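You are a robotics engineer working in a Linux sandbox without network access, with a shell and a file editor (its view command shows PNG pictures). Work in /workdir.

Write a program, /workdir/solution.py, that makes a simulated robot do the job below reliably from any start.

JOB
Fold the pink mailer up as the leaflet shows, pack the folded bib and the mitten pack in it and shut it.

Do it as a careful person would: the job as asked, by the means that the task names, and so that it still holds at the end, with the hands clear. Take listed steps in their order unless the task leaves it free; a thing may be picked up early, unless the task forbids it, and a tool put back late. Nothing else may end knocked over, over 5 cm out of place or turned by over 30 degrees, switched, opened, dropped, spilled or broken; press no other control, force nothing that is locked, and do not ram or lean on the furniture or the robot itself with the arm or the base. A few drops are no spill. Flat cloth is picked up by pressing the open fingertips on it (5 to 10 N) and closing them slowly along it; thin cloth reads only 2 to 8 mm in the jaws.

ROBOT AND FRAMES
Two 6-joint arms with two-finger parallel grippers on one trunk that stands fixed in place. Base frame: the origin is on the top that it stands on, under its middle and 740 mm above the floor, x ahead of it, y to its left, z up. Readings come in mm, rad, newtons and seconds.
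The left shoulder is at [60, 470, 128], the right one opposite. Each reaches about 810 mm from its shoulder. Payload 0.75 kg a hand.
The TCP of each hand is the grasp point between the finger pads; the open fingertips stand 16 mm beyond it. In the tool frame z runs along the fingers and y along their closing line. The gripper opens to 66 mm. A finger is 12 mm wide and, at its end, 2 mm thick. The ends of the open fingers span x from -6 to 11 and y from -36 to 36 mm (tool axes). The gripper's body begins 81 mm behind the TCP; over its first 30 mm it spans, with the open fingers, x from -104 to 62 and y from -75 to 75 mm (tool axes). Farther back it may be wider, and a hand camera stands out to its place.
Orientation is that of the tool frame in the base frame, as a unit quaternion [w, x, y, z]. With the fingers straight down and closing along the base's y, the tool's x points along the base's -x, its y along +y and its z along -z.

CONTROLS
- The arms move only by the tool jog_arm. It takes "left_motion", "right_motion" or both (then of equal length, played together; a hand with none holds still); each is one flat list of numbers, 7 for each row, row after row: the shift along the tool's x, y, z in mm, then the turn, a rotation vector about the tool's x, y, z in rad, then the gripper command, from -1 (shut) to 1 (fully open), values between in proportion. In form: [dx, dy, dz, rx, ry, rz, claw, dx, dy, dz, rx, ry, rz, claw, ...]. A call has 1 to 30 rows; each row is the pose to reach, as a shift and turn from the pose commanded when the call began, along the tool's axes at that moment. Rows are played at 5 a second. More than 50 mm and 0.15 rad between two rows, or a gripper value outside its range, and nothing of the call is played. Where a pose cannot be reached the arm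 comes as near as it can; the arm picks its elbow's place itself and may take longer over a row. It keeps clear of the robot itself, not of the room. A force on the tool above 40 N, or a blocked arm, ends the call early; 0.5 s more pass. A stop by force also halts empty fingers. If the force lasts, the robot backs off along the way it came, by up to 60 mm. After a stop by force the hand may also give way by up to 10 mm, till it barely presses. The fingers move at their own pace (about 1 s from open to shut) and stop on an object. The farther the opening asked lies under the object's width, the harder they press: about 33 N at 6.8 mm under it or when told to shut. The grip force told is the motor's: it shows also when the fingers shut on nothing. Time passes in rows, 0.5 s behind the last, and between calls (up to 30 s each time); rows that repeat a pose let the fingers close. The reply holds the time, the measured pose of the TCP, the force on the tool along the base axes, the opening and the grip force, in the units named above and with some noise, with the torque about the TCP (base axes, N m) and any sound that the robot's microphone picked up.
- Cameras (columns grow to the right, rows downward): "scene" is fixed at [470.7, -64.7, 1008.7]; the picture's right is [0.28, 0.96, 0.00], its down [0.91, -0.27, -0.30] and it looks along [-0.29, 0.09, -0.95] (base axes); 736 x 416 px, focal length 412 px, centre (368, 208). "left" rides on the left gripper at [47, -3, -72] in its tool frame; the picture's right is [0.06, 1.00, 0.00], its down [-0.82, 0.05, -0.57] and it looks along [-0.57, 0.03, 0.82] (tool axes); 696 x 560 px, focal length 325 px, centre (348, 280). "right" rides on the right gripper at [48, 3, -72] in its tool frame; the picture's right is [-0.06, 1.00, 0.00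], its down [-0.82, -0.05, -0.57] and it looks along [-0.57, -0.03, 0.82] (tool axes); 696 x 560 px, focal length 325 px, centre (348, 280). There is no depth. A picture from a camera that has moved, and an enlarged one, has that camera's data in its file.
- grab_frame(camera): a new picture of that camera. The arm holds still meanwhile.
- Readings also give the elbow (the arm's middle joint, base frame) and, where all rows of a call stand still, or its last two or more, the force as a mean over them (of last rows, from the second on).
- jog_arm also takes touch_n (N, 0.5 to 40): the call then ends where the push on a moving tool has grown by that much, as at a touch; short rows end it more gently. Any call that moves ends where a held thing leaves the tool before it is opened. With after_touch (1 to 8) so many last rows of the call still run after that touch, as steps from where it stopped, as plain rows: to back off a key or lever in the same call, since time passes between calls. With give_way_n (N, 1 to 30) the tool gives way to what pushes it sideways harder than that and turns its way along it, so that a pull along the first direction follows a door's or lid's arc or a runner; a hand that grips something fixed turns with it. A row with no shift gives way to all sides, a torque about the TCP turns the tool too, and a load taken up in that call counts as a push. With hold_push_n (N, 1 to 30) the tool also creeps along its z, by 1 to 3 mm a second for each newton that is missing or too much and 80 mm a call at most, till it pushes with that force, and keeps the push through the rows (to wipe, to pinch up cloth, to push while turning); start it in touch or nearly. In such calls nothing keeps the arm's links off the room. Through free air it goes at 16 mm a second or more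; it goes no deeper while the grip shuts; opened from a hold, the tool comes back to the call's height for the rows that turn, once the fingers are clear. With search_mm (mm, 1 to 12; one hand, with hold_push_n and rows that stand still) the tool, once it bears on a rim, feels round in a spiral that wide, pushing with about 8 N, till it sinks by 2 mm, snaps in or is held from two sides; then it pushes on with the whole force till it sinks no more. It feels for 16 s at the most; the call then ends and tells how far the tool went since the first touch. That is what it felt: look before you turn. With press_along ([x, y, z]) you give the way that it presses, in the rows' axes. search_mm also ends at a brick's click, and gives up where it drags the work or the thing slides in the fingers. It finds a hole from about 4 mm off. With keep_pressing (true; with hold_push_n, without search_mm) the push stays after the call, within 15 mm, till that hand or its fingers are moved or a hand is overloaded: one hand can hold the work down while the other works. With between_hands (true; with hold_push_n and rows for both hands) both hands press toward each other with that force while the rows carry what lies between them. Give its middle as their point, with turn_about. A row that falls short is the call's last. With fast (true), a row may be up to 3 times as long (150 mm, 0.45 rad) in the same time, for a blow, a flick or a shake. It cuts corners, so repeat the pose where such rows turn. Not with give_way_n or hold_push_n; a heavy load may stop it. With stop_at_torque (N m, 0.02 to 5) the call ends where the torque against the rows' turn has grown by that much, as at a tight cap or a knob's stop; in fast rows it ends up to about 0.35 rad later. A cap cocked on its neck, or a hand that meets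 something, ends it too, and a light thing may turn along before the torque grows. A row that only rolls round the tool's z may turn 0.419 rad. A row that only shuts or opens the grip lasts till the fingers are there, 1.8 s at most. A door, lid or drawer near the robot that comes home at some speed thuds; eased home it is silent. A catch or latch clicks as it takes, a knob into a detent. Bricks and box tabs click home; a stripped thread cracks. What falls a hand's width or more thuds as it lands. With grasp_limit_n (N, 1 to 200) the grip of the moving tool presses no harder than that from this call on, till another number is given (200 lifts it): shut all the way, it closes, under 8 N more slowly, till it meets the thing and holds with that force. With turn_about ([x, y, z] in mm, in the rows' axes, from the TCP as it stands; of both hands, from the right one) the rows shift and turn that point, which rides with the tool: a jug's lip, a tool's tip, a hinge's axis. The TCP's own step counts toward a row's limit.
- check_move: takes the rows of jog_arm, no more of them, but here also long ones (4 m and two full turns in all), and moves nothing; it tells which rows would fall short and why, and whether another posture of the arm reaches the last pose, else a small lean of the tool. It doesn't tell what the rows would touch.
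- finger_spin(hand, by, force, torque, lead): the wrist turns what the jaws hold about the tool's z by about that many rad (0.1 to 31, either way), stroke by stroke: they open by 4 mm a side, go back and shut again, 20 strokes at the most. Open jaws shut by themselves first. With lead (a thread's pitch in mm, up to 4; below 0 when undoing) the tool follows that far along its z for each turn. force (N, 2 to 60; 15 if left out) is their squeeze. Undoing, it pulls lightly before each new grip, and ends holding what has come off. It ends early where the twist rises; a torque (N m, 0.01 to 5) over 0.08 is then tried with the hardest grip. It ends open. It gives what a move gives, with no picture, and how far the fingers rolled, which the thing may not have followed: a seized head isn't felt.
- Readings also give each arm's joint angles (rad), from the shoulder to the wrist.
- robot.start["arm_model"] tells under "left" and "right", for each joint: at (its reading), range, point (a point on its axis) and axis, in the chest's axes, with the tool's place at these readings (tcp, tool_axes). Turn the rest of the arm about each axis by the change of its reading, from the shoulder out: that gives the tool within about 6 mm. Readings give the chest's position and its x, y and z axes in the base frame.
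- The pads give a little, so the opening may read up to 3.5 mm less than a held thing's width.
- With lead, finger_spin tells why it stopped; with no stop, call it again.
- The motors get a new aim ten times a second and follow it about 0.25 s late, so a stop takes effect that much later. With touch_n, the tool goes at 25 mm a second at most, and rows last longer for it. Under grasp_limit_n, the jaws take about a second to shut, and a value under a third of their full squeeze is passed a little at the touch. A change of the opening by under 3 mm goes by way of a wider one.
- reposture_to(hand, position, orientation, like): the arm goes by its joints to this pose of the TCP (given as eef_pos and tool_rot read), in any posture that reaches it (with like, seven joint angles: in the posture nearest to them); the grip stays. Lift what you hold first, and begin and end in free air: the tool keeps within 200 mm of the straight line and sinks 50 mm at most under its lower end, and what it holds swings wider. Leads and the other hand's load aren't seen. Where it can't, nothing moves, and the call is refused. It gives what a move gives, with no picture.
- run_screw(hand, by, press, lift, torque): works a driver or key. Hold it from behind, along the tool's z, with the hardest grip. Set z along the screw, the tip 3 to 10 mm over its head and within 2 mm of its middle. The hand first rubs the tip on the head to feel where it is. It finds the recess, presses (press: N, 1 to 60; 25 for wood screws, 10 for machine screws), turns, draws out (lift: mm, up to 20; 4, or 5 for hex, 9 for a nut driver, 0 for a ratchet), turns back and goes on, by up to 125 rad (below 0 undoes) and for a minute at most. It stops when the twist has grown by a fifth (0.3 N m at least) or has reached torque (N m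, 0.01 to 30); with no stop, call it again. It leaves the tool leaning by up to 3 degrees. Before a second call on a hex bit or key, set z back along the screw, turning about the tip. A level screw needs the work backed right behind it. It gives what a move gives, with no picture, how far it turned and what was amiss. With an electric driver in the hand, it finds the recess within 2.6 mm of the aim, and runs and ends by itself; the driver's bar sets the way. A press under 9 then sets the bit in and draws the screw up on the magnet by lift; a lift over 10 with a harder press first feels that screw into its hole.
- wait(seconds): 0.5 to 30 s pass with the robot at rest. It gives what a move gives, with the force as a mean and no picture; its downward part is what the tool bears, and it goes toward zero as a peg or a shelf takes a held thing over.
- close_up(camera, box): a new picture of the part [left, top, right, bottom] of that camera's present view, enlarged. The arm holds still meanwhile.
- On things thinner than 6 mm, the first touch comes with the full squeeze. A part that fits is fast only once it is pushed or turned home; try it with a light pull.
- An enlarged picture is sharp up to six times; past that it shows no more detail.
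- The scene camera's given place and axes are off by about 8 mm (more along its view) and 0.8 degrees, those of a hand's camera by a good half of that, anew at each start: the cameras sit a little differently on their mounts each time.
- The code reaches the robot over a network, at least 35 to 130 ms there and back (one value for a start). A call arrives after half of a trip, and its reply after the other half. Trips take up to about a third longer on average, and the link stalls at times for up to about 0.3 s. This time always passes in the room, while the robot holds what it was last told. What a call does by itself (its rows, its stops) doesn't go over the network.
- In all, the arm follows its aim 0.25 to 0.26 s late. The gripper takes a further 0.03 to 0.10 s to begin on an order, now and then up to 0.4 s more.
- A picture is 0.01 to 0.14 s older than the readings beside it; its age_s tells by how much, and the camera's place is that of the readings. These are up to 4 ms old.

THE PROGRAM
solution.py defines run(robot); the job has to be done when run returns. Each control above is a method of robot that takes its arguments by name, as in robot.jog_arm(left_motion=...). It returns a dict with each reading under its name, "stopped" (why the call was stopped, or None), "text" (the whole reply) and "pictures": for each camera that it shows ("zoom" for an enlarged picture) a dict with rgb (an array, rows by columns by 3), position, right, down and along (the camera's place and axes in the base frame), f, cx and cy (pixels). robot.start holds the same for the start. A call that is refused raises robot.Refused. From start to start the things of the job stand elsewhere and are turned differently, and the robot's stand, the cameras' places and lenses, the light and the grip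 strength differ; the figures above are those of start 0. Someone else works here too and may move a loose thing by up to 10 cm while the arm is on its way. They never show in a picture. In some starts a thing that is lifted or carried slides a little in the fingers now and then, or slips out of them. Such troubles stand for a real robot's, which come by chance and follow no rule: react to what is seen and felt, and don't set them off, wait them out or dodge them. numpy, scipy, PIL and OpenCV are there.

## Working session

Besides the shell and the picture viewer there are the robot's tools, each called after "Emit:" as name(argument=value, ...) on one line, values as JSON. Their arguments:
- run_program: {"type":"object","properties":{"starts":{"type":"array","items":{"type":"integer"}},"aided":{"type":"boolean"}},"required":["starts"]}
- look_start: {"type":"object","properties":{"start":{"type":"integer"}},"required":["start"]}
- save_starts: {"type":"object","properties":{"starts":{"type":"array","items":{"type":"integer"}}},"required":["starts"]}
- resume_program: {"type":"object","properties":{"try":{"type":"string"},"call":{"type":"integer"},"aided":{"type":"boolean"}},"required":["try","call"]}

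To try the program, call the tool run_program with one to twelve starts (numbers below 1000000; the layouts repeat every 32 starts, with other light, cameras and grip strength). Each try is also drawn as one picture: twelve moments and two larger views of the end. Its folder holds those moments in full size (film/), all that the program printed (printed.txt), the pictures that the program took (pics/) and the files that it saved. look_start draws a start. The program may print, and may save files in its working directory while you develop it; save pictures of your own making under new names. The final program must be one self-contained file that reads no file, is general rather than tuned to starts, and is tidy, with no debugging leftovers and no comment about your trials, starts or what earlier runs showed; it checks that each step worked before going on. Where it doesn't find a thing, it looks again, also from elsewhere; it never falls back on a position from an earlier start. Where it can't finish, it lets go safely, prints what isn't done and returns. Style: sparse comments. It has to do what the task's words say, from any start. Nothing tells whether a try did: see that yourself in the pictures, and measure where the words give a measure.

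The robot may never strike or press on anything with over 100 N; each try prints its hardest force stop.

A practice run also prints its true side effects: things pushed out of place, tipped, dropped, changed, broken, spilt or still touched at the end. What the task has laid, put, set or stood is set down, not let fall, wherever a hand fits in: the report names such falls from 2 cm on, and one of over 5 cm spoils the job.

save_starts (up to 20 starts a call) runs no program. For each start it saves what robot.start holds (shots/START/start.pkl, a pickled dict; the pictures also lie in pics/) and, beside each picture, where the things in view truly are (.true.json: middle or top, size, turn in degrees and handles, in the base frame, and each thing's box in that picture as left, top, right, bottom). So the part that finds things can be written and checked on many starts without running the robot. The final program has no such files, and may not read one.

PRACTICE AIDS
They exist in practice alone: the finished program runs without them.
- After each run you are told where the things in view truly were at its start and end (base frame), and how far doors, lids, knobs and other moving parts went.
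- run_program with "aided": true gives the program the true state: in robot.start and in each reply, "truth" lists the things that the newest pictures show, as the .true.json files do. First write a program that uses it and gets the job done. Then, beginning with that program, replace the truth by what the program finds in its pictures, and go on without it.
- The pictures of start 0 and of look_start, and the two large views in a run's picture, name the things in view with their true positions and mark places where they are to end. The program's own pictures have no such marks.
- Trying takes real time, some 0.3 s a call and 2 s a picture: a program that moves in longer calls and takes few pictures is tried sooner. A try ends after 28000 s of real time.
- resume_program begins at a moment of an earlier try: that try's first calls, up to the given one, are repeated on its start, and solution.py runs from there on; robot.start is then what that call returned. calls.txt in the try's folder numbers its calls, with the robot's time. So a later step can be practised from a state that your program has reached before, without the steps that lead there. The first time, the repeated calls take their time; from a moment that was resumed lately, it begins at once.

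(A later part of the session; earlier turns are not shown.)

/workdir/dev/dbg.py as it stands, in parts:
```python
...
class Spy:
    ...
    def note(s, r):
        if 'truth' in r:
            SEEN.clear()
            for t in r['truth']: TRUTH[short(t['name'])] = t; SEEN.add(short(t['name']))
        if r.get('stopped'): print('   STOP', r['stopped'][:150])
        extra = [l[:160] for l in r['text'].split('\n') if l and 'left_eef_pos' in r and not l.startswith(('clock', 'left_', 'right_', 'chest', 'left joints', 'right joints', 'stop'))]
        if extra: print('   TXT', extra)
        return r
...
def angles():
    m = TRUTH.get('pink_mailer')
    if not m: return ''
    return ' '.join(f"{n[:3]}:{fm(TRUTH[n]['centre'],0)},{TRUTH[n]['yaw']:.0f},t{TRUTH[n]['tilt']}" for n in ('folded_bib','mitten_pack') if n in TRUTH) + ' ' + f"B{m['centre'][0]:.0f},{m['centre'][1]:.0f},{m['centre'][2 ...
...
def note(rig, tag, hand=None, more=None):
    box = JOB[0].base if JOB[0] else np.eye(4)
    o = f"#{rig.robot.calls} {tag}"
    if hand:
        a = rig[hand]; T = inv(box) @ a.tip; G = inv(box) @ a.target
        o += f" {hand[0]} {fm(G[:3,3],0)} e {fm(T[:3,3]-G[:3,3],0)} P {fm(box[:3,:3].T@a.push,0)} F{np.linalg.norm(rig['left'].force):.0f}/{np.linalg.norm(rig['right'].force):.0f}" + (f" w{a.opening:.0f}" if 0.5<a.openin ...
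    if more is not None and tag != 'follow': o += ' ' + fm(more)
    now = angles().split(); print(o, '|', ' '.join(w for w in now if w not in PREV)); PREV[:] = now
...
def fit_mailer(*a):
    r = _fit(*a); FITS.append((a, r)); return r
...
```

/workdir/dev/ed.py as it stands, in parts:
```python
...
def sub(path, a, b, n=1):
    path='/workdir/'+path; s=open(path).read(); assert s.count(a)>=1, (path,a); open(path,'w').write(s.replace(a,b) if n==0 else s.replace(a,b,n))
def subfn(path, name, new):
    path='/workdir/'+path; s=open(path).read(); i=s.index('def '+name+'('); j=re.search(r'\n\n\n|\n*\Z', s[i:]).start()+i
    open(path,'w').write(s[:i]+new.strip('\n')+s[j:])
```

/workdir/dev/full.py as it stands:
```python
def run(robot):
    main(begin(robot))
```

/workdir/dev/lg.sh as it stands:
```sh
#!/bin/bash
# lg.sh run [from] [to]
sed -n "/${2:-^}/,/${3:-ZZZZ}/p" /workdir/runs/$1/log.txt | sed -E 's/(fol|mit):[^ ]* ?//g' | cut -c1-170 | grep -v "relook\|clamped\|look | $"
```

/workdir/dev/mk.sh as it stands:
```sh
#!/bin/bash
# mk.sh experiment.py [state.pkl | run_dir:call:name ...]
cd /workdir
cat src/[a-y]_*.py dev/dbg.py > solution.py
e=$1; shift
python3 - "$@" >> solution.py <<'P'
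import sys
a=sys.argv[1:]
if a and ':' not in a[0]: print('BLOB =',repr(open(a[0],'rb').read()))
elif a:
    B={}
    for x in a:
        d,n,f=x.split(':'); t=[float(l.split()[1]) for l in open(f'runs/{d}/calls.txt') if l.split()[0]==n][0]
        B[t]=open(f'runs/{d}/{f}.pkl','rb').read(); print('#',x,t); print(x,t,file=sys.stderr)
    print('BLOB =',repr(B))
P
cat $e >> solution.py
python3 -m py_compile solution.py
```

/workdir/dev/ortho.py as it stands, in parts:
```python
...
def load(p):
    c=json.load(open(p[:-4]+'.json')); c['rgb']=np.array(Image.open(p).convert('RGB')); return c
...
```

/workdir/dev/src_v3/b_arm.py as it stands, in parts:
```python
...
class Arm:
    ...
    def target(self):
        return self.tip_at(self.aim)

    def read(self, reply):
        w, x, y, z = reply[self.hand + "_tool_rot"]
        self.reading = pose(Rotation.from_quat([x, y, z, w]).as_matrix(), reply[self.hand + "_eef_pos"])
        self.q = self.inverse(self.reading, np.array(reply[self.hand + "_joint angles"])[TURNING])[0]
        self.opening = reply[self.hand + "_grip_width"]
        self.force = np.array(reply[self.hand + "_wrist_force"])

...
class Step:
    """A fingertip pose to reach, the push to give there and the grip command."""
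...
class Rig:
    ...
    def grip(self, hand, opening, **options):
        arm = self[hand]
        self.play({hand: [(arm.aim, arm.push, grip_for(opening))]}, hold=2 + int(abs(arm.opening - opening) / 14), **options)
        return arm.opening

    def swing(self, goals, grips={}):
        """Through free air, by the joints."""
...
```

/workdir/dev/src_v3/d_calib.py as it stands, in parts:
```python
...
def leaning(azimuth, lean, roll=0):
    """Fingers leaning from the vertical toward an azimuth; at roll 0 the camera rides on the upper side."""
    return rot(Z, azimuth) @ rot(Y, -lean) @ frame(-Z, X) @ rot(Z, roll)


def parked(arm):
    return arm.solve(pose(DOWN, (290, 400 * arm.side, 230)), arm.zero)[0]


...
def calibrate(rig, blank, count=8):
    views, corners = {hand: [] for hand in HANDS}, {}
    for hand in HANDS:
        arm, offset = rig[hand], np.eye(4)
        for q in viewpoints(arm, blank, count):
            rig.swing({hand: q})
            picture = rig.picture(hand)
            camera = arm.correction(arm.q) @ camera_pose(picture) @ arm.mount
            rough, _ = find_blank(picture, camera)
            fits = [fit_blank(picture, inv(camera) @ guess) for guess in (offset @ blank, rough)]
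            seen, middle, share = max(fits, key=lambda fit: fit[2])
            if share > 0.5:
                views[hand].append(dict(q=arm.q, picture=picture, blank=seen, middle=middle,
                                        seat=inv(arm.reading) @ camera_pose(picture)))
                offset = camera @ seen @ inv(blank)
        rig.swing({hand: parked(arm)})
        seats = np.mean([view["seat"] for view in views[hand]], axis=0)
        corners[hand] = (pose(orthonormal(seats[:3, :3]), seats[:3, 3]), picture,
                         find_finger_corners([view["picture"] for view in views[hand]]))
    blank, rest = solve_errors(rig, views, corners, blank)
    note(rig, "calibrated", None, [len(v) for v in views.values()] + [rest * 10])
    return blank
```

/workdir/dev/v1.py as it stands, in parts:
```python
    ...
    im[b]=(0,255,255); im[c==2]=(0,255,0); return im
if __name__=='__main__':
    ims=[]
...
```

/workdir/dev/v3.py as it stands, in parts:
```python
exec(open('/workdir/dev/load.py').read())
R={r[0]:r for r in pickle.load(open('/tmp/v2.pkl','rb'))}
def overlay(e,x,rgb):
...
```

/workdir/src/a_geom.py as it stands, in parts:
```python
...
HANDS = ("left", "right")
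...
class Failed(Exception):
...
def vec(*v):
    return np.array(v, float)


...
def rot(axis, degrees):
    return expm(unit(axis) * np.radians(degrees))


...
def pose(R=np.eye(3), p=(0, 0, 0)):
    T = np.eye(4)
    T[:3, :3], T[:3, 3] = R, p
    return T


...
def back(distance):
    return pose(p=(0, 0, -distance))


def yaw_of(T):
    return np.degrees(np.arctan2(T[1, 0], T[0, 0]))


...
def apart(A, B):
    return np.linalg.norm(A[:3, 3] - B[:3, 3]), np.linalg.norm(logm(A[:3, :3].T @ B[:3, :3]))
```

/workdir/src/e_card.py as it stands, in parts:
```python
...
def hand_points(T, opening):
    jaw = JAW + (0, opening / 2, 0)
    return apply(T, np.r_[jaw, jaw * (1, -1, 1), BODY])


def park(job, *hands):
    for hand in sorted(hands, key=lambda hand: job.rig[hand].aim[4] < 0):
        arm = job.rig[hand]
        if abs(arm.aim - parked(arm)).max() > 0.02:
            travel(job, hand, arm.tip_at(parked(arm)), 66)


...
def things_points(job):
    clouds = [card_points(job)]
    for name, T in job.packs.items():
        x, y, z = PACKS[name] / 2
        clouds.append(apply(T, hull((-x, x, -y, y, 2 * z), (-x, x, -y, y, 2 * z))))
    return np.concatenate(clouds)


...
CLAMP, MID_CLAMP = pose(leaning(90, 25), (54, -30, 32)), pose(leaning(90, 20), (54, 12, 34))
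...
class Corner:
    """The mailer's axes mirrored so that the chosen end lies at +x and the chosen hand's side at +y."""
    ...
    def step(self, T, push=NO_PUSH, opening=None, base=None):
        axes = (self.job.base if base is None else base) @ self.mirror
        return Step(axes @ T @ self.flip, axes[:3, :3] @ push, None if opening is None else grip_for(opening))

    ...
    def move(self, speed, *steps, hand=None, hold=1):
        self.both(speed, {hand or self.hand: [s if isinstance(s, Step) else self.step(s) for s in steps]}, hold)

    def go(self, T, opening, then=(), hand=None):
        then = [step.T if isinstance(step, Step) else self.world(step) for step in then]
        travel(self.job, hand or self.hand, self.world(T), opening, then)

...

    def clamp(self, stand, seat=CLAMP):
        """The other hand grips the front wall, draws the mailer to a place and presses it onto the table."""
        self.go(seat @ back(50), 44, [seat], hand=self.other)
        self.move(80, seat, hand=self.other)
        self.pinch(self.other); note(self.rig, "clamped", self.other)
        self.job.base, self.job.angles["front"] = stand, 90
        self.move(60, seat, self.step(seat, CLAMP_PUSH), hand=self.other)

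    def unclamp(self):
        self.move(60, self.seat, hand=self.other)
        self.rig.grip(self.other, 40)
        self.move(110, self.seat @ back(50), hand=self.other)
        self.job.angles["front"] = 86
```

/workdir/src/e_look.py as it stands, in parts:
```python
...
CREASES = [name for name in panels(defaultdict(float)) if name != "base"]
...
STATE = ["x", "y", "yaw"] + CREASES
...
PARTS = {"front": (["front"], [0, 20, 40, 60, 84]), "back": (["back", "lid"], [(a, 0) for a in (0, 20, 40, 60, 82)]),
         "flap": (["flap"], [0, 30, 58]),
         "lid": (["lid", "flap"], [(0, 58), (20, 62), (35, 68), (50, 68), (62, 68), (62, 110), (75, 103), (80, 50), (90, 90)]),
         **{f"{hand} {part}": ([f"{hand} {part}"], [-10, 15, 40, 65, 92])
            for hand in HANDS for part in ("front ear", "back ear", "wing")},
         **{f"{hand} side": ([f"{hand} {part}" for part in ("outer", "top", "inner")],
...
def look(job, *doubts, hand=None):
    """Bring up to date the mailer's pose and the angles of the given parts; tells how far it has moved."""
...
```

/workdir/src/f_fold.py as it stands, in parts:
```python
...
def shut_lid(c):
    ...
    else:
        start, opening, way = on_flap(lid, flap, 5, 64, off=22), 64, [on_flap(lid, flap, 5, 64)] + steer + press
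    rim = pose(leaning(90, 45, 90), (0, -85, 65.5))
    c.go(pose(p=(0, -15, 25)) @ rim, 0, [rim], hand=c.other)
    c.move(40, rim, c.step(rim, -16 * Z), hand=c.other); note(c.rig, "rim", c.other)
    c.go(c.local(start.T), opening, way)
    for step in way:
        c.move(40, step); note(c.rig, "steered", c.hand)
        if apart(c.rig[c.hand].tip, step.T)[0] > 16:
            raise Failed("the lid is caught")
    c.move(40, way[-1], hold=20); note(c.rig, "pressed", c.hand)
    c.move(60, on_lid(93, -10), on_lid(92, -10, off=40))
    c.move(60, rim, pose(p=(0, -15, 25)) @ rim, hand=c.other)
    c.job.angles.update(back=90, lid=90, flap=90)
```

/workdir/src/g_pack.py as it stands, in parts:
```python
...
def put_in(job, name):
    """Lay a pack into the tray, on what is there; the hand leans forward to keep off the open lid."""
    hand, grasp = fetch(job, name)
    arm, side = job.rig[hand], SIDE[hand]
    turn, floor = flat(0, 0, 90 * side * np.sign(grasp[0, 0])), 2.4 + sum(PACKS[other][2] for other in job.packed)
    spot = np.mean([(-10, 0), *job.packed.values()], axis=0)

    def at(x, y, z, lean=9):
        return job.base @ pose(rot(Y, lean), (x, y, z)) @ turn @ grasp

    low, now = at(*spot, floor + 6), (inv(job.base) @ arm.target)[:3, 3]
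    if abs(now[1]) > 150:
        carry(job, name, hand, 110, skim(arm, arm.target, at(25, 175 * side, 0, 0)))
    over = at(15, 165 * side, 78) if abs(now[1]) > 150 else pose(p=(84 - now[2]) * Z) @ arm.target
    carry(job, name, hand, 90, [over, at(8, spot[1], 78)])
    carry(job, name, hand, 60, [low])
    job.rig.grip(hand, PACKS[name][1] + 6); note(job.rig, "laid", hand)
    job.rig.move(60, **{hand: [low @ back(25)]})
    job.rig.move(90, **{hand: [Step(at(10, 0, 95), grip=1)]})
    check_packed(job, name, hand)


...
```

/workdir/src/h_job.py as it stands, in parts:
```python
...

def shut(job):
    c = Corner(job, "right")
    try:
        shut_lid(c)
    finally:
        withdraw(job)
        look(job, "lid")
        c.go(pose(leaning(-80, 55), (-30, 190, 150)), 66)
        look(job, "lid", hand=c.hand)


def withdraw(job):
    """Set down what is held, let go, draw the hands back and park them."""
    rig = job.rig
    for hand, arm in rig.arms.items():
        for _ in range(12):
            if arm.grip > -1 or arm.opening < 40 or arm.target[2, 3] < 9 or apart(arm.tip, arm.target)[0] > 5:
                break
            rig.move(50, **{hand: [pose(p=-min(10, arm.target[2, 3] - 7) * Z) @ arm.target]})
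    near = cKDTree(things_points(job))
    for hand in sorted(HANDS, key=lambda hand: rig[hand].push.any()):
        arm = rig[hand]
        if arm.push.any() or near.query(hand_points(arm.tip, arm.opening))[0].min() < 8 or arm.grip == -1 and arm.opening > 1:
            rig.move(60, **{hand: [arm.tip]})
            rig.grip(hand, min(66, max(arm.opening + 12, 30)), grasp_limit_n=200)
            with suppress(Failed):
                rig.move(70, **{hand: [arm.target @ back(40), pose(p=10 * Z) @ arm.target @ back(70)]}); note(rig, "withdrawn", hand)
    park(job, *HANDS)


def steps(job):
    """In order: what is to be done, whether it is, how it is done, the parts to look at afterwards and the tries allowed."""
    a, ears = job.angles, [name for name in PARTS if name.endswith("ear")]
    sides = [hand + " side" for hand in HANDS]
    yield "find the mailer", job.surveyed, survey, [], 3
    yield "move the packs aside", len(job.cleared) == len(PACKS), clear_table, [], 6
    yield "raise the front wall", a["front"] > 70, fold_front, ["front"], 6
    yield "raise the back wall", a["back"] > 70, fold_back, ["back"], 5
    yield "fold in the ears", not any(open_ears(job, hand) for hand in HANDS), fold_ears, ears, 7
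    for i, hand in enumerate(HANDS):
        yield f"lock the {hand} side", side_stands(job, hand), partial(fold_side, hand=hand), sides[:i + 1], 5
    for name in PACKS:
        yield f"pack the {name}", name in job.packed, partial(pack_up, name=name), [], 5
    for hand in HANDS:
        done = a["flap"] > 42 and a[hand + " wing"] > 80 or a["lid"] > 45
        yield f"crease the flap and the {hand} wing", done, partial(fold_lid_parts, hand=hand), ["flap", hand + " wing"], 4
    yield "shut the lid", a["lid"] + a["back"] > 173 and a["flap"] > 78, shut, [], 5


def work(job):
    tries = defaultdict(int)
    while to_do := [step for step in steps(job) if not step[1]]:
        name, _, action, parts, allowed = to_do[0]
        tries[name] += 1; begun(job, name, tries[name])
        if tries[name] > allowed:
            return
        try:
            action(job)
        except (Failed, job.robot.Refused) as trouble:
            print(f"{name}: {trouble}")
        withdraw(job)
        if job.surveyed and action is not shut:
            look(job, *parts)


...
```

```bash
cd /workdir; cat > /tmp/e.py <<'E'
exec(open('/workdir/dev/ed.py').read())
sub('src/f_fold.py','''        if apart(c.rig[c.hand].tip, step.T)[0] > 16:
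            raise Failed("the lid is caught")''','''        lag = (step.T - c.rig[c.hand].tip)[:3, 3]
        if np.linalg.norm(lag) > 18 and lag @ step.push > 0:
            raise Failed("the lid is caught")''')
subfn('src/h_job.py','withdraw','''
def withdraw(job):
    """Set down what is held, let go and draw the hands back from wherever they are."""
    rig, near = job.rig, cKDTree(things_points(job))
    for hand, arm in rig.arms.items():
        for _ in range(12):
            if arm.grip > -1 or arm.opening < 40 or arm.target[2, 3] < 9 or apart(arm.tip, arm.target)[0] > 5:
                break
            rig.move(50, **{hand: [pose(p=-min(10, arm.target[2, 3] - 7) * Z) @ arm.target]})
    for hand in sorted(HANDS, key=lambda hand: rig[hand].push.any()):
        arm = rig[hand]
        if arm.push.any() or near.query(hand_points(arm.tip, arm.opening))[0].min() < 8 or arm.grip == -1 and arm.opening > 1:
            rig.move(60, **{hand: [arm.tip]})
            rig.grip(hand, min(66, max(arm.opening + 12, 30)), grasp_limit_n=200)
            with suppress(Failed):
                rig.move(70, **{hand: [arm.target @ back(40), pose(p=10 * Z) @ arm.target @ back(55)]}); note(rig, "withdrawn", hand)
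''')
subfn('src/h_job.py','shut','''
def shut(job):
    c = Corner(job, "right")
    attempt(job, "shut the lid", shut_lid, c)
    look(job, "lid")
    c.go(pose(leaning(-80, 55), (-30, 190, 150)), 66)
    look(job, "lid", hand=c.hand)
''')
sub('src/h_job.py','''        try:
            action(job)
        except (Failed, job.robot.Refused) as trouble:
            print(f"{name}: {trouble}")
        withdraw(job)
''','''        attempt(job, name, action, job)
''')
sub('src/h_job.py','''def steps(job):''','''def attempt(job, name, action, *arguments):
    try:
        action(*arguments)
    except (Failed, job.robot.Refused) as trouble:
        print(f"{name}: {trouble}")
        withdraw(job)
    park(job, *HANDS)


def steps(job):''')
sub('src/d_calib.py','''        rig.swing({hand: parked(arm)})
''','''        rig.swing({hand: parked(arm)})
        if len(views[hand]) < 4:
            raise Failed(f"the {hand} hand's camera has not found the blank")
''')
E
python3 /tmp/e.py; dev/mk.sh dev/full.py runs/051_start10/fold_front.pkl; V=1 K=/,j python3 dev/dry3.py "[0]"; cat dev/geo.py
```

```text
== 0 ok 771 s
#36 TIGHT l 78,115,62 e -1,2,0 P 0,0,0 F0/0 5.6,9.6 | 
#228 TIGHT r 11,0,101 e 1,0,1 P 0,0,0 F0/0 3.4,1.4 | 
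#240 TIGHT l 11,0,101 e 1,0,2 P 0,0,0 F0/0 3.4,1.4 | 
#269 TIGHT r 54,-5,81 e 1,0,2 P 0,0,0 F0/0 w40 1.5,0.3 | 
#272 TIGHT l 16,424,230 e 0,0,1 P 0,0,0 F0/0 1.1,0.3 | 
#289 TIGHT l 54,5,81 e 0,0,0 P 0,0,0 F0/0 w40 1.5,0.3 | 
#292 TIGHT l 99,372,230 e 0,0,0 P 0,0,0 F0/0 0.7,-1.3 | 
The mailer is packed and shut.
move the packs aside 1
raise the front wall 1
raise the back wall 1
#72 move ['left'] Rlid_wing/rail:-2
fold in the ears 1
#102 move ['right'] Llid_wing/f+:-2
#105 move ['right'] Llid_wing/f+:-3
fold in the ears 2
#135 move ['left'] Rlid_wing/f-:-2
#138 move ['left'] Rlid_wing/f-:-3
lock the left side 1
#159 move ['left'] Rinner/rail:-1
#160 move ['left'] Rinner/rail:3
lock the right side 1
#196 move ['right'] Linner/rail:-1
#197 move ['right'] Linner/rail:3
pack the bib 1
#224 move ['right'] tuck_flap/rail:-0
#225 move ['right'] lid/rail:-17 tuck_flap/rail:-7
#226 move ['right'] lid/rail:-17
#227 move ['right'] lid/rail:-16 tuck_flap/rail:-6
#228 move ['right'] tuck_flap/rail:-9 lid/rail:-8
pack the mitten pack 1
#236 move ['left'] tuck_flap/rail:-0
#237 move ['left'] lid/rail:-17 tuck_flap/rail:-9
#238 move ['left'] lid/rail:-17 tuck_flap/rail:1
#239 move ['left'] lid/rail:-16 tuck_flap/rail:-13
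#240 move ['left'] tuck_flap/rail:-9 lid/f-:-1
crease the flap and the left wing 1
#249 move ['left'] tuck_flap/f+tip:-1 tuck_flap/f+:-0
#250 move ['left'] tuck_flap/f-:-6 tuck_flap/f-tip:-3
#259 move ['left'] Rlid_wing/f+tip:-1 Rlid_wing/f+:-0
#260 move ['left'] Rlid_wing/f+tip:-2 Rlid_wing/f+:-0
#262 move ['left'] lid/f-tip:-1 lid/f-:0 Rlid_wing/f-:1
#265 move ['left'] lid/f-tip:-1 Rlid_wing/f-tip:-1 lid/f-:-0 Rlid_wing/f-:-0
#266 move ['left'] Rlid_wing/f-tip:-1 Rlid_wing/f-:-0
#269 move ['right'] tuck_flap/rail:-19
#270 swing ['right'] tuck_flap/rail:-7
crease the flap and the right wing 1
#273 swing ['left'] tuck_flap/rail:-20
#274 move ['left'] tuck_flap/rail:-9
#279 move ['right'] Llid_wing/f-tip:-1 Llid_wing/f-:-0
#280 move ['right'] Llid_wing/f-tip:-2 Llid_wing/f-:-0
#282 move ['right'] lid/f+tip:-1 lid/f+:0 Llid_wing/f+:1
#285 move ['right'] lid/f+tip:-1 Llid_wing/f+tip:-1 lid/f+:-0 Llid_wing/f+:-0
#286 move ['right'] Llid_wing/f+tip:-1 Llid_wing/f+:-0
#289 move ['left'] tuck_flap/rail:-19
#290 swing ['left'] tuck_flap/rail:-7
shut the lid 1
#298 move ['right'] tuck_flap/f-tip:0
#299 move ['right'] tuck_flap/f-tip:-5 tuck_flap/f-:-4
#300 move ['right'] lid/f+tip:-1 tuck_flap/f+tip:-1 tuck_flap/f-:3
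#301 move ['right'] tuck_flap/cam:-17 lid/f+:-11 tuck_flap/f+tip:-4 lid/f+tip:-4
#302 move ['right'] tuck_flap/f+:-28 lid/f+:-4
#303 move ['right'] tuck_flap/f+:-29
#304 move ['right'] tuck_flap/rail:-28
#305 move ['right'] tuck_flap/rail:-28
#306 move ['right'] tuck_flap/rail:-14
#307 move ['right'] tuck_flap/rail:-22
#308 move ['right'] tuck_flap/rail:-29
#309 move ['right'] tuck_flap/rail:-25 lid/rail:-6 Llid_wing/cam:0
#310 move ['right'] tuck_flap/wrist:-28 lid/rail:-11 Llid_wing/cam:-4
#311 move ['right'] tuck_flap/wrist:-28 lid/rail:-11 Llid_wing/cam:-4
#312 move ['right'] tuck_flap/wrist:-28 lid/rail:-11 Llid_wing/cam:-4
# offline geometry: hand point cloud, card panels, pole
from scipy.spatial import cKDTree
def _loft(a,b,step=7):
    # a,b = (x0,x1,y0,y1,z)
    P=[]; n=int(abs(a[4]-b[4])/step)+2
    for k,t in enumerate(np.linspace(0,1,n)):
        x0,x1,y0,y1,z=np.array(a)*(1-t)+np.array(b)*t
        xs=np.linspace(x0,x1,int((x1-x0)/step)+2); ys=np.linspace(y0,y1,int(abs(y1-y0)/step)+2)
        P+=[(x,y,z) for i,x in enumerate(xs) for j,y in enumerate(ys) if k in(0,n-1) or i in(0,len(xs)-1) or j in(0,len(ys)-1)]
    return np.array(P)
_F=np.r_[_loft((-3,8,0,2,17),(-32,28,5,30,-53),5),_loft((-32,28,5,30,-60),(-30,30,0,36,-81),9)]
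_BODY={'rail':_loft((-28,28,-75,75,-81),(-28,28,-75,75,-111),10),'cam':_loft((30,62,-22,22,-65),(30,62,-22,22,-111),10),
       'bracket':_loft((-104,-28,-30,30,-100),(-104,-28,-30,30,-142),12),'wrist':_loft((-38,38,-38,38,-111),(-38,38,-38,38,-215),14)}
def hand_parts(T,w):
    T=T@pose(p=-TIP); d={k:apply(T,v) for k,v in _BODY.items()}
    for n,s in(('f+',1),('f-',-1)):
        P=(_F+(0,w/2,0))*(1,s,1); d[n+'tip']=apply(T,P[P[:,2]>5]); d[n]=apply(T,P[P[:,2]<=5])
    return d
def _hinge(p,axis,a): return pose(p=p)@pose(rot(axis,a))@pose(p=-np.array(p,float))
def panels(A):
    g=lambda k:A.get(k,0); h=1.3; out={'base':(np.eye(4),[(-54,-88),(54,-88),(54,88),(-54,88)])}
    fw=_hinge((54,0,h),-Y,g('front')); bw=_hinge((-54,0,h),Y,g('back')); lid=bw@_hinge((-116.7,0,h),Y,g('lid'))
    out['front']=(fw,[(54,-85),(117.2,-85),(117.2,85),(54,85)]); out['back']=(bw,[(-54,-85),(-116.7,-85),(-116.7,85),(-54,85)])
    out['lid']=(lid,[(-116.7,-77),(-222.5,-77),(-222.5,77),(-116.7,77)])
    out['tuck_flap']=(lid@_hinge((-222.5,0,h),Y,g('tuck_flap')),[(-222.5,-73),(-262,-72),(-276,-63),(-279.7,-52),(-279.7,52),(-276,63),(-262,72),(-222.5,73)])
    for n,s in(('R',1),('L',-1)):
        m=lambda P,sx=1:[(x*sx,y*s) for x,y in P]; ear=[(57.7,85),(115,85),(113.5,110),(99.2,135),(61.6,135),(57.7,131)]
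        out[n+'front_ear']=(fw@_hinge((0,84.9*s,h),X*s,g(n+'front_ear')),m(ear)); out[n+'back_ear']=(bw@_hinge((0,84.9*s,h),X*s,g(n+'back_ear')),m(ear,-1))
        out[n+'lid_wing']=(lid@_hinge((0,77.2*s,h),X*s,g(n+'lid_wing')),m([(-120,77.2),(-121.6,86),(-125,95),(-131,104),(-140.4,113.8),(-151,122.6),(-164.8,131.5),(-197,131.7),(-216.5,77.2)]))
        o=_hinge((0,88.3*s,h),X*s,g(n+'outer')); t=o@_hinge((0,151.25*s,h),X*s,g(n+'top')); i=t@_hinge((0,158.1*s,h),X*s,g(n+'inner'))
        out[n+'outer']=(o,m([(-55.5,88.3),(55.5,88.3),(55.5,151.2),(-55.5,151.2)])); out[n+'top']=(t,m([(-51,151.2),(51,151.2),(51,158.1),(-51,158.1)]))
        out[n+'inner']=(i,m([(-51,158.1),(51,158.1),(48.3,219.7),(39,223),(-39,223),(-48.3,219.7)]))
    return out
def _sd(P,T,poly):
    # signed clearance of a solid's points from a convex panel; negative = the solid crosses it
    Q=apply(inv(T),P); V=np.array(poly,float); E=np.roll(V,-1,0)-V; N=E[:,::-1]*(1,-1); N/=np.linalg.norm(N,axis=1)[:,None]
    if ((V.mean(0)-V)*N).sum()>0: N=-N
    e=((Q[:,None,:2]-V)*N).sum(2).max(1); z=Q[:,2]-1.3; ins=e<0
    if ins.any() and z[ins].min()<1.3 and z[ins].max()>-1.3:
        near=ins&(abs(z)<5)
        if near.any(): return -min(1.3-z[ins].min(),z[ins].max()+1.3,-e[near].min())
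    return np.hypot(np.maximum(e,0),np.maximum(abs(z)-1.3,0)).min()
def clear(T,w,A,box=np.eye(4),other=None,skip=()):
    parts=hand_parts(T,w); out={}; pn=panels(A)
    for k,P in parts.items():
        Pb=apply(inv(box),P)
        for n,(M,poly) in pn.items():
            if n not in skip: out[n,k]=_sd(Pb,M,poly)
        out['table',k]=P[:,2].min(); r=np.hypot(P[:,0],P[:,1])
        out['pole',k]=min((r-22).min(),np.maximum(r-50,P[:,2]-105).min())
        if other is not None: out['hand',k]=other.query(P)[0].min()-3
    return out
def cloud(T,w): return cKDTree(np.concatenate(list(hand_parts(T,w).values())))
def brief(c,lim=6):
    best={}
    for (n,k),v in c.items():
        kk=(n,'tip' if 'tip' in k else '')
        if v<lim and v<best.get(kk,(99,))[0]: best[kk]=(v,k)
    return ' '.join(f'{n}/{k}:{v:.0f}' for (n,_),(v,k) in sorted(best.items(),key=lambda t:t[1][0]))
def draw(items,name='/tmp/a.png',sc=1.15):
    # items: list of (angles, [(T,w),...]) in box frame; three views each
    rows=[]
    for A,hands in items:
        views=[]
        for u,v,o in((X,Z,(190,270)),(Y,Z,(200,270)),(Y,-X,(200,140))):
            im=np.full((int(290*sc),int(400*sc),3),255,'u1'); px=lambda P:np.round(np.c_[o[0]+P@u,o[1]-P@v]*sc).astype('i4')
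            for (T,w),c in zip(hands,((200,120,0),(0,150,0))):
                for P in hand_parts(T,w).values(): cv2.polylines(im,[cv2.convexHull(px(P))],True,c,1,cv2.LINE_AA)
            for n,(M,poly) in panels(A).items(): cv2.polylines(im,[px(apply(M,[(x,y,1.3) for x,y in poly]))],True,(120,60,220),1,cv2.LINE_AA)
            views.append(im)
        rows.append(np.hstack(views))
    cv2.imwrite(name,np.vstack(rows))
def qs(arm,T):
    try: return np.round(np.degrees(arm.posture(T))).astype(int)
    except Failed: return None
```

```bash
cd /workdir; dev/lg.sh 054_start10 | tail -50
```

```text
   TXT ['4.04 times; it has an f, cx and cy of its own']
  restore left 0.3
  restore right 1.8
#5 rim l 0,85,66 e 0,-2,1 P 0,0,-16 F14/2 | B233,30,2 7° Lback_ear=90 Lfront_ear=90 Linner=90 Llid_wing=92 Louter=90 Ltop=89 Rback_ear=90 Rfront_ear=90 Rinner=93 Rlid_win
#9 steered r -39,30,188 e -1,0,-1 P 0,0,-1 F14/8 | Rtop=88 back=88 lid=9 tuck_flap=66
#10 steered r -19,30,167 e -2,0,0 P 0,0,-2 F13/5 | back=91 lid=13 tuck_flap=83
#11 steered r -4,30,137 e -2,0,-1 P -1,0,-2 F13/4 | lid=21 tuck_flap=102
#12 steered r 5,30,120 e -5,1,-1 P -1,0,-3 F13/6 w52 | lid=28 tuck_flap=116
#13 steered r 11,30,108 e -4,0,-1 P -1,0,-3 F12/7 w46 | lid=40 tuck_flap=123
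#14 steered r 14,30,98 e -2,0,1 P -1,0,-3 F14/7 w48 | lid=47 tuck_flap=122
#15 steered r 17,30,89 e -3,0,0 P -1,0,-3 F13/4 w47 | lid=56 tuck_flap=125
#16 steered r 22,30,82 e -5,1,-2 P -1,0,-3 F13/9 w46 | 8° lid=63 tuck_flap=126
#17 steered r 29,30,84 e 1,-1,-2 P 2,0,-5 F12/9 w47 | lid=70 tuck_flap=104
#18 steered r 32,30,82 e 0,-3,-2 P 1,0,-6 F13/10 w46 | lid=78 tuck_flap=100
#19 steered r 33,30,77 e 0,-4,-2 P 1,0,-6 F12/9 w47 | front=89 lid=85 tuck_flap=94
#20 steered r 33,30,69 e -1,-5,0 P 0,0,-8 F13/8 w47 | lid=91 tuck_flap=88
#21 pressed r 33,30,69 e -1,-5,0 P 0,0,-8 F13/8 w46 | 
#22 off r 34,30,111 e 0,-1,2 P 0,0,0 F13/3 w46 | 
#28 look | B233,31,2 Rinner=89 Rtop=90
saved shut at call 28
```

```bash
cd /workdir; cat > /tmp/e.py <<'E'
exec(open('/workdir/dev/ed.py').read())
sub('src/e_card.py','''    def clamp(self, stand, seat=CLAMP):''','''    def above(self, seat):
        """Clear of the front wall, and of the tuck flap once that hangs over the tray."""
        T = seat @ back(50)
        return pose(rot(Y, 14 * (self.job.angles["flap"] > 20)) @ T[:3, :3], T[:3, 3])

    def clamp(self, stand, seat=CLAMP):''')
sub('src/e_card.py','self.go(seat @ back(50), 44, [seat], hand=self.other)','self.go(self.above(seat), 44, [seat], hand=self.other)')
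sub('src/e_card.py','self.move(110, self.seat @ back(50), hand=self.other)','self.move(110, self.above(self.seat), hand=self.other)')
sub('src/g_pack.py','Step(at(10, 0, 95), grip=1)','Step(at(22, 0, 100), grip=1)')
E
python3 /tmp/e.py; dev/mk.sh dev/full.py runs/051_start10/fold_front.pkl; V=1 K=swing,j,pole,hand/,table python3 dev/dry3.py "[0,5]"
cat > dev/v2.py <<'E'
exec(open('/workdir/dev/load.py').read())
from multiprocessing import Pool
cv2.setNumThreads(1)
def truth_x(d): return np.r_[d['base'][:2,3],yaw_of(d['base']),[d['angles'].get(k,0) for k in CREASES]]
def guess_x(d): return np.r_[d['before'][:2,3],yaw_of(d['before']),[d['guess'].get(k,0) for k in CREASES]]
class J: pass
def one(f):
    d=pickle.load(open(f,'rb'))
    if not d.get('fresh',True) or 'scene' not in d['views']: return None
    near=[T for T,w in d.get('hands',{}).values() if np.hypot(*(T[:2,3]-d['base'][:2,3]))<135 and T[2,2]<-.6]
    if len(near)>1 or any(T[2,3]>50 for T in near): return None
    held=len(near)==1
    p,cam=d['views']['scene']; t=time.time(); g=guess_x(d); tr=truth_x(d)
    doubts=[q for q in PARTS if any(abs((g-tr)[STATE.index(n)])>14 for n in PARTS[q][0])]
    e=g.copy(); n=0
    for _ in range(4):
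        x,ag=fit_mailer(p,cam,e,doubts,held); n+=1
        ok=(abs(x-e)[:3]<(8,8,4)).all() and (held or ag>0.9); e[:3]=x[:3]
        if ok: break
    return f,x,tr,g,(ag*100,n,held),time.time()-t,doubts
AB=[''.join(w[0] for w in n.split()) if ' ' in n else n for n in STATE]
if __name__=='__main__':
    fs=[f for a in sys.argv[1:] for f in sorted(glob.glob(f'/workdir/runs/{a}/look*.pkl'))]
    R=[r for r in Pool(2).map(one,fs,1) if r]; pickle.dump(R,open('/tmp/v2.pkl','wb'))
    for f,x,t,g,q,dt,do in R:
        e=x-t; bad=[f'{AB[i]}:{x[i]:.0f}/{t[i]:.0f}' for i in range(3,len(x)) if abs(e[i])>(5 if STATE[i] in('back','lid','front') else 14)]
        if bad or np.hypot(*e[:2])>2.5 or abs(e[2])>1.5 or q[1]>2: print(f[14:-4].replace('start','').replace('/look',' '),np.round(e[:3],1),'g',np.round((g-t)[:3]),' '.join(bad),np.round(q),do)
    E=vec(*[r[1]-r[2] for r in R]); print(len(R),'rms',np.sqrt((E[:,:3]**2).mean(0)),'mean',E[:,:3].mean(0),'t',np.mean([r[5] for r in R]))
    print('agree free',np.round(sorted(r[4][0] for r in R if not r[4][2])))
E
time python3 dev/v2.py '05[1-5]*'
```

```text
== 0 ok 771 s
#36 TIGHT l 78,115,62 e -1,2,0 P 0,0,0 F0/0 5.6,9.6 | 
#292 TIGHT l 99,372,230 e 0,0,0 P 0,0,0 F0/0 0.7,-1.3 | 
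The mailer is packed and shut.
move the packs aside 1
raise the front wall 1
raise the back wall 1
fold in the ears 1
fold in the ears 2
lock the left side 1
lock the right side 1
pack the bib 1
pack the mitten pack 1
crease the flap and the left wing 1
crease the flap and the right wing 1
shut the lid 1
== 5 ok 773 s
#35 TIGHT l 78,115,62 e -1,2,0 P 0,0,0 F0/0 6.7,9.6 | 
#291 TIGHT l 99,372,230 e 0,0,0 P 0,0,0 F0/0 0.7,-1.3 | 
The mailer is packed and shut.
move the packs aside 1
raise the front wall 1
#39 move ['left']  j5=18
raise the back wall 1
fold in the ears 1
fold in the ears 2
lock the left side 1
lock the right side 1
pack the bib 1
pack the mitten pack 1
crease the flap and the left wing 1
crease the flap and the right wing 1
shut the lid 1
052_10 303 [-0.  -0.3 -1. ] g [-52.  39.   1.] lid:90/34 flap:90/67 front:90/83 [100.   2.   0.] ['back', 'flap', 'lid']
053_0 280 [ 2.  -2.6 -0.4] g [-0.  1. -1.]  [98.  1.  1.] []
053_0 372 [-2.1  0.2 -0.5] g [-3.  3. -1.] lid:-5/1 back:88/83 [99.  1.  1.] []
053_0 398 [-0.6  0.1 -0.1] g [-4. -4. -1.] lid:-4/8 [99.  1.  1.] ['right wing']
053_0 435 [ 0.8 -0.7 -0.1] g [-30.  18.  -3.] lid:105/55 flap:90/-43 rw:12/-8 [99.  2.  0.] ['back', 'flap', 'lid', 'right wing', 'right side']
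053_17 286 [-0.1 -0.8 -0.1] g [-2. -0. -1.] ro:29/85 [98.  1.  1.] ['right side']
053_17 329 [-1.2 -2.5  0. ] g [0. 0. 0.]  [95.  1.  0.] []
053_17 367 [-0.8  0.1  0.8] g [1. 2. 1.] lid:-5/1 [90.  1.  1.] []
053_17 380 [-1.8 -2.   2.2] g [-1.  2. -1.]  [89.  1.  1.] []
053_17 393 [-0.4 -2.9  0.2] g [ 1. -1. -0.]  [93.  1.  1.] []
053_17 406 [ 0.2 -3.9  0.4] g [-10.  -8.  -2.] lid:3/11 [92.  2.  1.] ['right wing']
053_17 415 [ 0.3 -1.7  0. ] g [0. 0. 0.] lid:-7/4 back:93/86 [94.  1.  0.] []
053_21 238 [-0.   0.3  0.2] g [-7.  6.  0.] li:3/17 [99.  1.  1.] ['left side']
053_21 440 [-3.  -0.1 -1. ] g [-9.  0.  1.] lid:30/74 flap:123/98 lw:94/75 [99.  2.  0.] ['back', 'lid', 'left front ear', 'left wing']
053_8 287 [ 1.9  0.1 -1.4] g [-0.  2. -1.] ro:43/16 [99.  1.  1.] ['right side']
053_8 346 [-2.5 -2.  -1. ] g [0. 0. 0.]  [98.  1.  0.] []
053_8 406 [-7.4 -2.2 -0.4] g [-7. -6. -1.] front:84/91 [97.  1.  1.] ['right wing']
053_8 413 [-2.2 -1.1 -0.2] g [ 0. -1. -1.] lid:-8/0 back:94/88 [99.  1.  0.] []
054_10 028 [ 1.   0.2 -0.5] g [ 1. -3.  0.] lid:98/91 [99.  1.  0.] []
055_0 007 [-2.1 -0.7  1. ] g [ 2. -9. -0.] li:93/66 [99.  2.  1.] ['left side']
212 rms [0.94 0.87 0.48] mean [-0.14 -0.22 -0.06] t 0.7676532482201198
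agree free [ 94.  94.  95.  95.  95.  98.  98.  99.  99.  99.  99.  99.  99.  99.  99.  99.  99.  99.  99.  99.  99.  99.  99.  99.  99.  99.  99.  99.  99.  99.  99.  99.  99.  99.  99.  99.  99.  99.  99.
  99.  99.  99.  99.  99.  99.  99.  99.  99.  99.  99.  99.  99.  99.  99.  99.  99.  99.  99.  99.  99.  99.  99. 100. 100. 100. 100. 100. 100. 100. 100. 100. 100. 100. 100. 100. 100. 100. 100.
 100.]
real	1m23.824s
user	2m38.380s
sys	0m4.536s
```

```bash
cd /workdir; HOOK='
a=job.angles
if "front wall" in name: a["front"]=45
if "back wall" in name: a["back"]=50
if "left side" in name: a.update({"left outer":48,"left top":54,"left inner":40})
if "right side" in name: a.update({"right outer":48,"right top":46,"right inner":64})
if "shut" in name: a.update(lid=70,flap=100)
' V=1 K=swing,j,pole,hand/,table,rail,cam,wrist,bracket python3 dev/dry3.py "[0,8]" | grep -v "tuck_flap/rail\|lid/rail"
```

```text
== 0 ok 672 s
The mailer is packed and shut.
move the packs aside 1
raise the front wall 1
#30 move ['left']  j5=17
raise the back wall 1
fold in the ears 1
fold in the ears 2
lock the left side 1
lock the right side 1
pack the bib 1
pack the mitten pack 1
crease the flap and the left wing 1
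crease the flap and the right wing 1
shut the lid 1
== 8 ok 667 s
The mailer is packed and shut.
move the packs aside 1
raise the front wall 1
#23 swing ['right']  limit j6 5
#26 move ['right']  j5=14
raise the back wall 1
#58 swing ['right']  limit j5 5
fold in the ears 1
fold in the ears 2
lock the left side 1
lock the right side 1
pack the bib 1
pack the mitten pack 1
crease the flap and the left wing 1
crease the flap and the right wing 1
shut the lid 1
```

```bash
cd /workdir; dev/mk.sh dev/full.py; tail -3 solution.py; grep -c BLOB solution.py
```

```text
        with contextlib.redirect_stdout(io.StringIO()): keep(job, f'state{job.robot.calls:03d}')
def run(robot):
    main(begin(robot))
1
```

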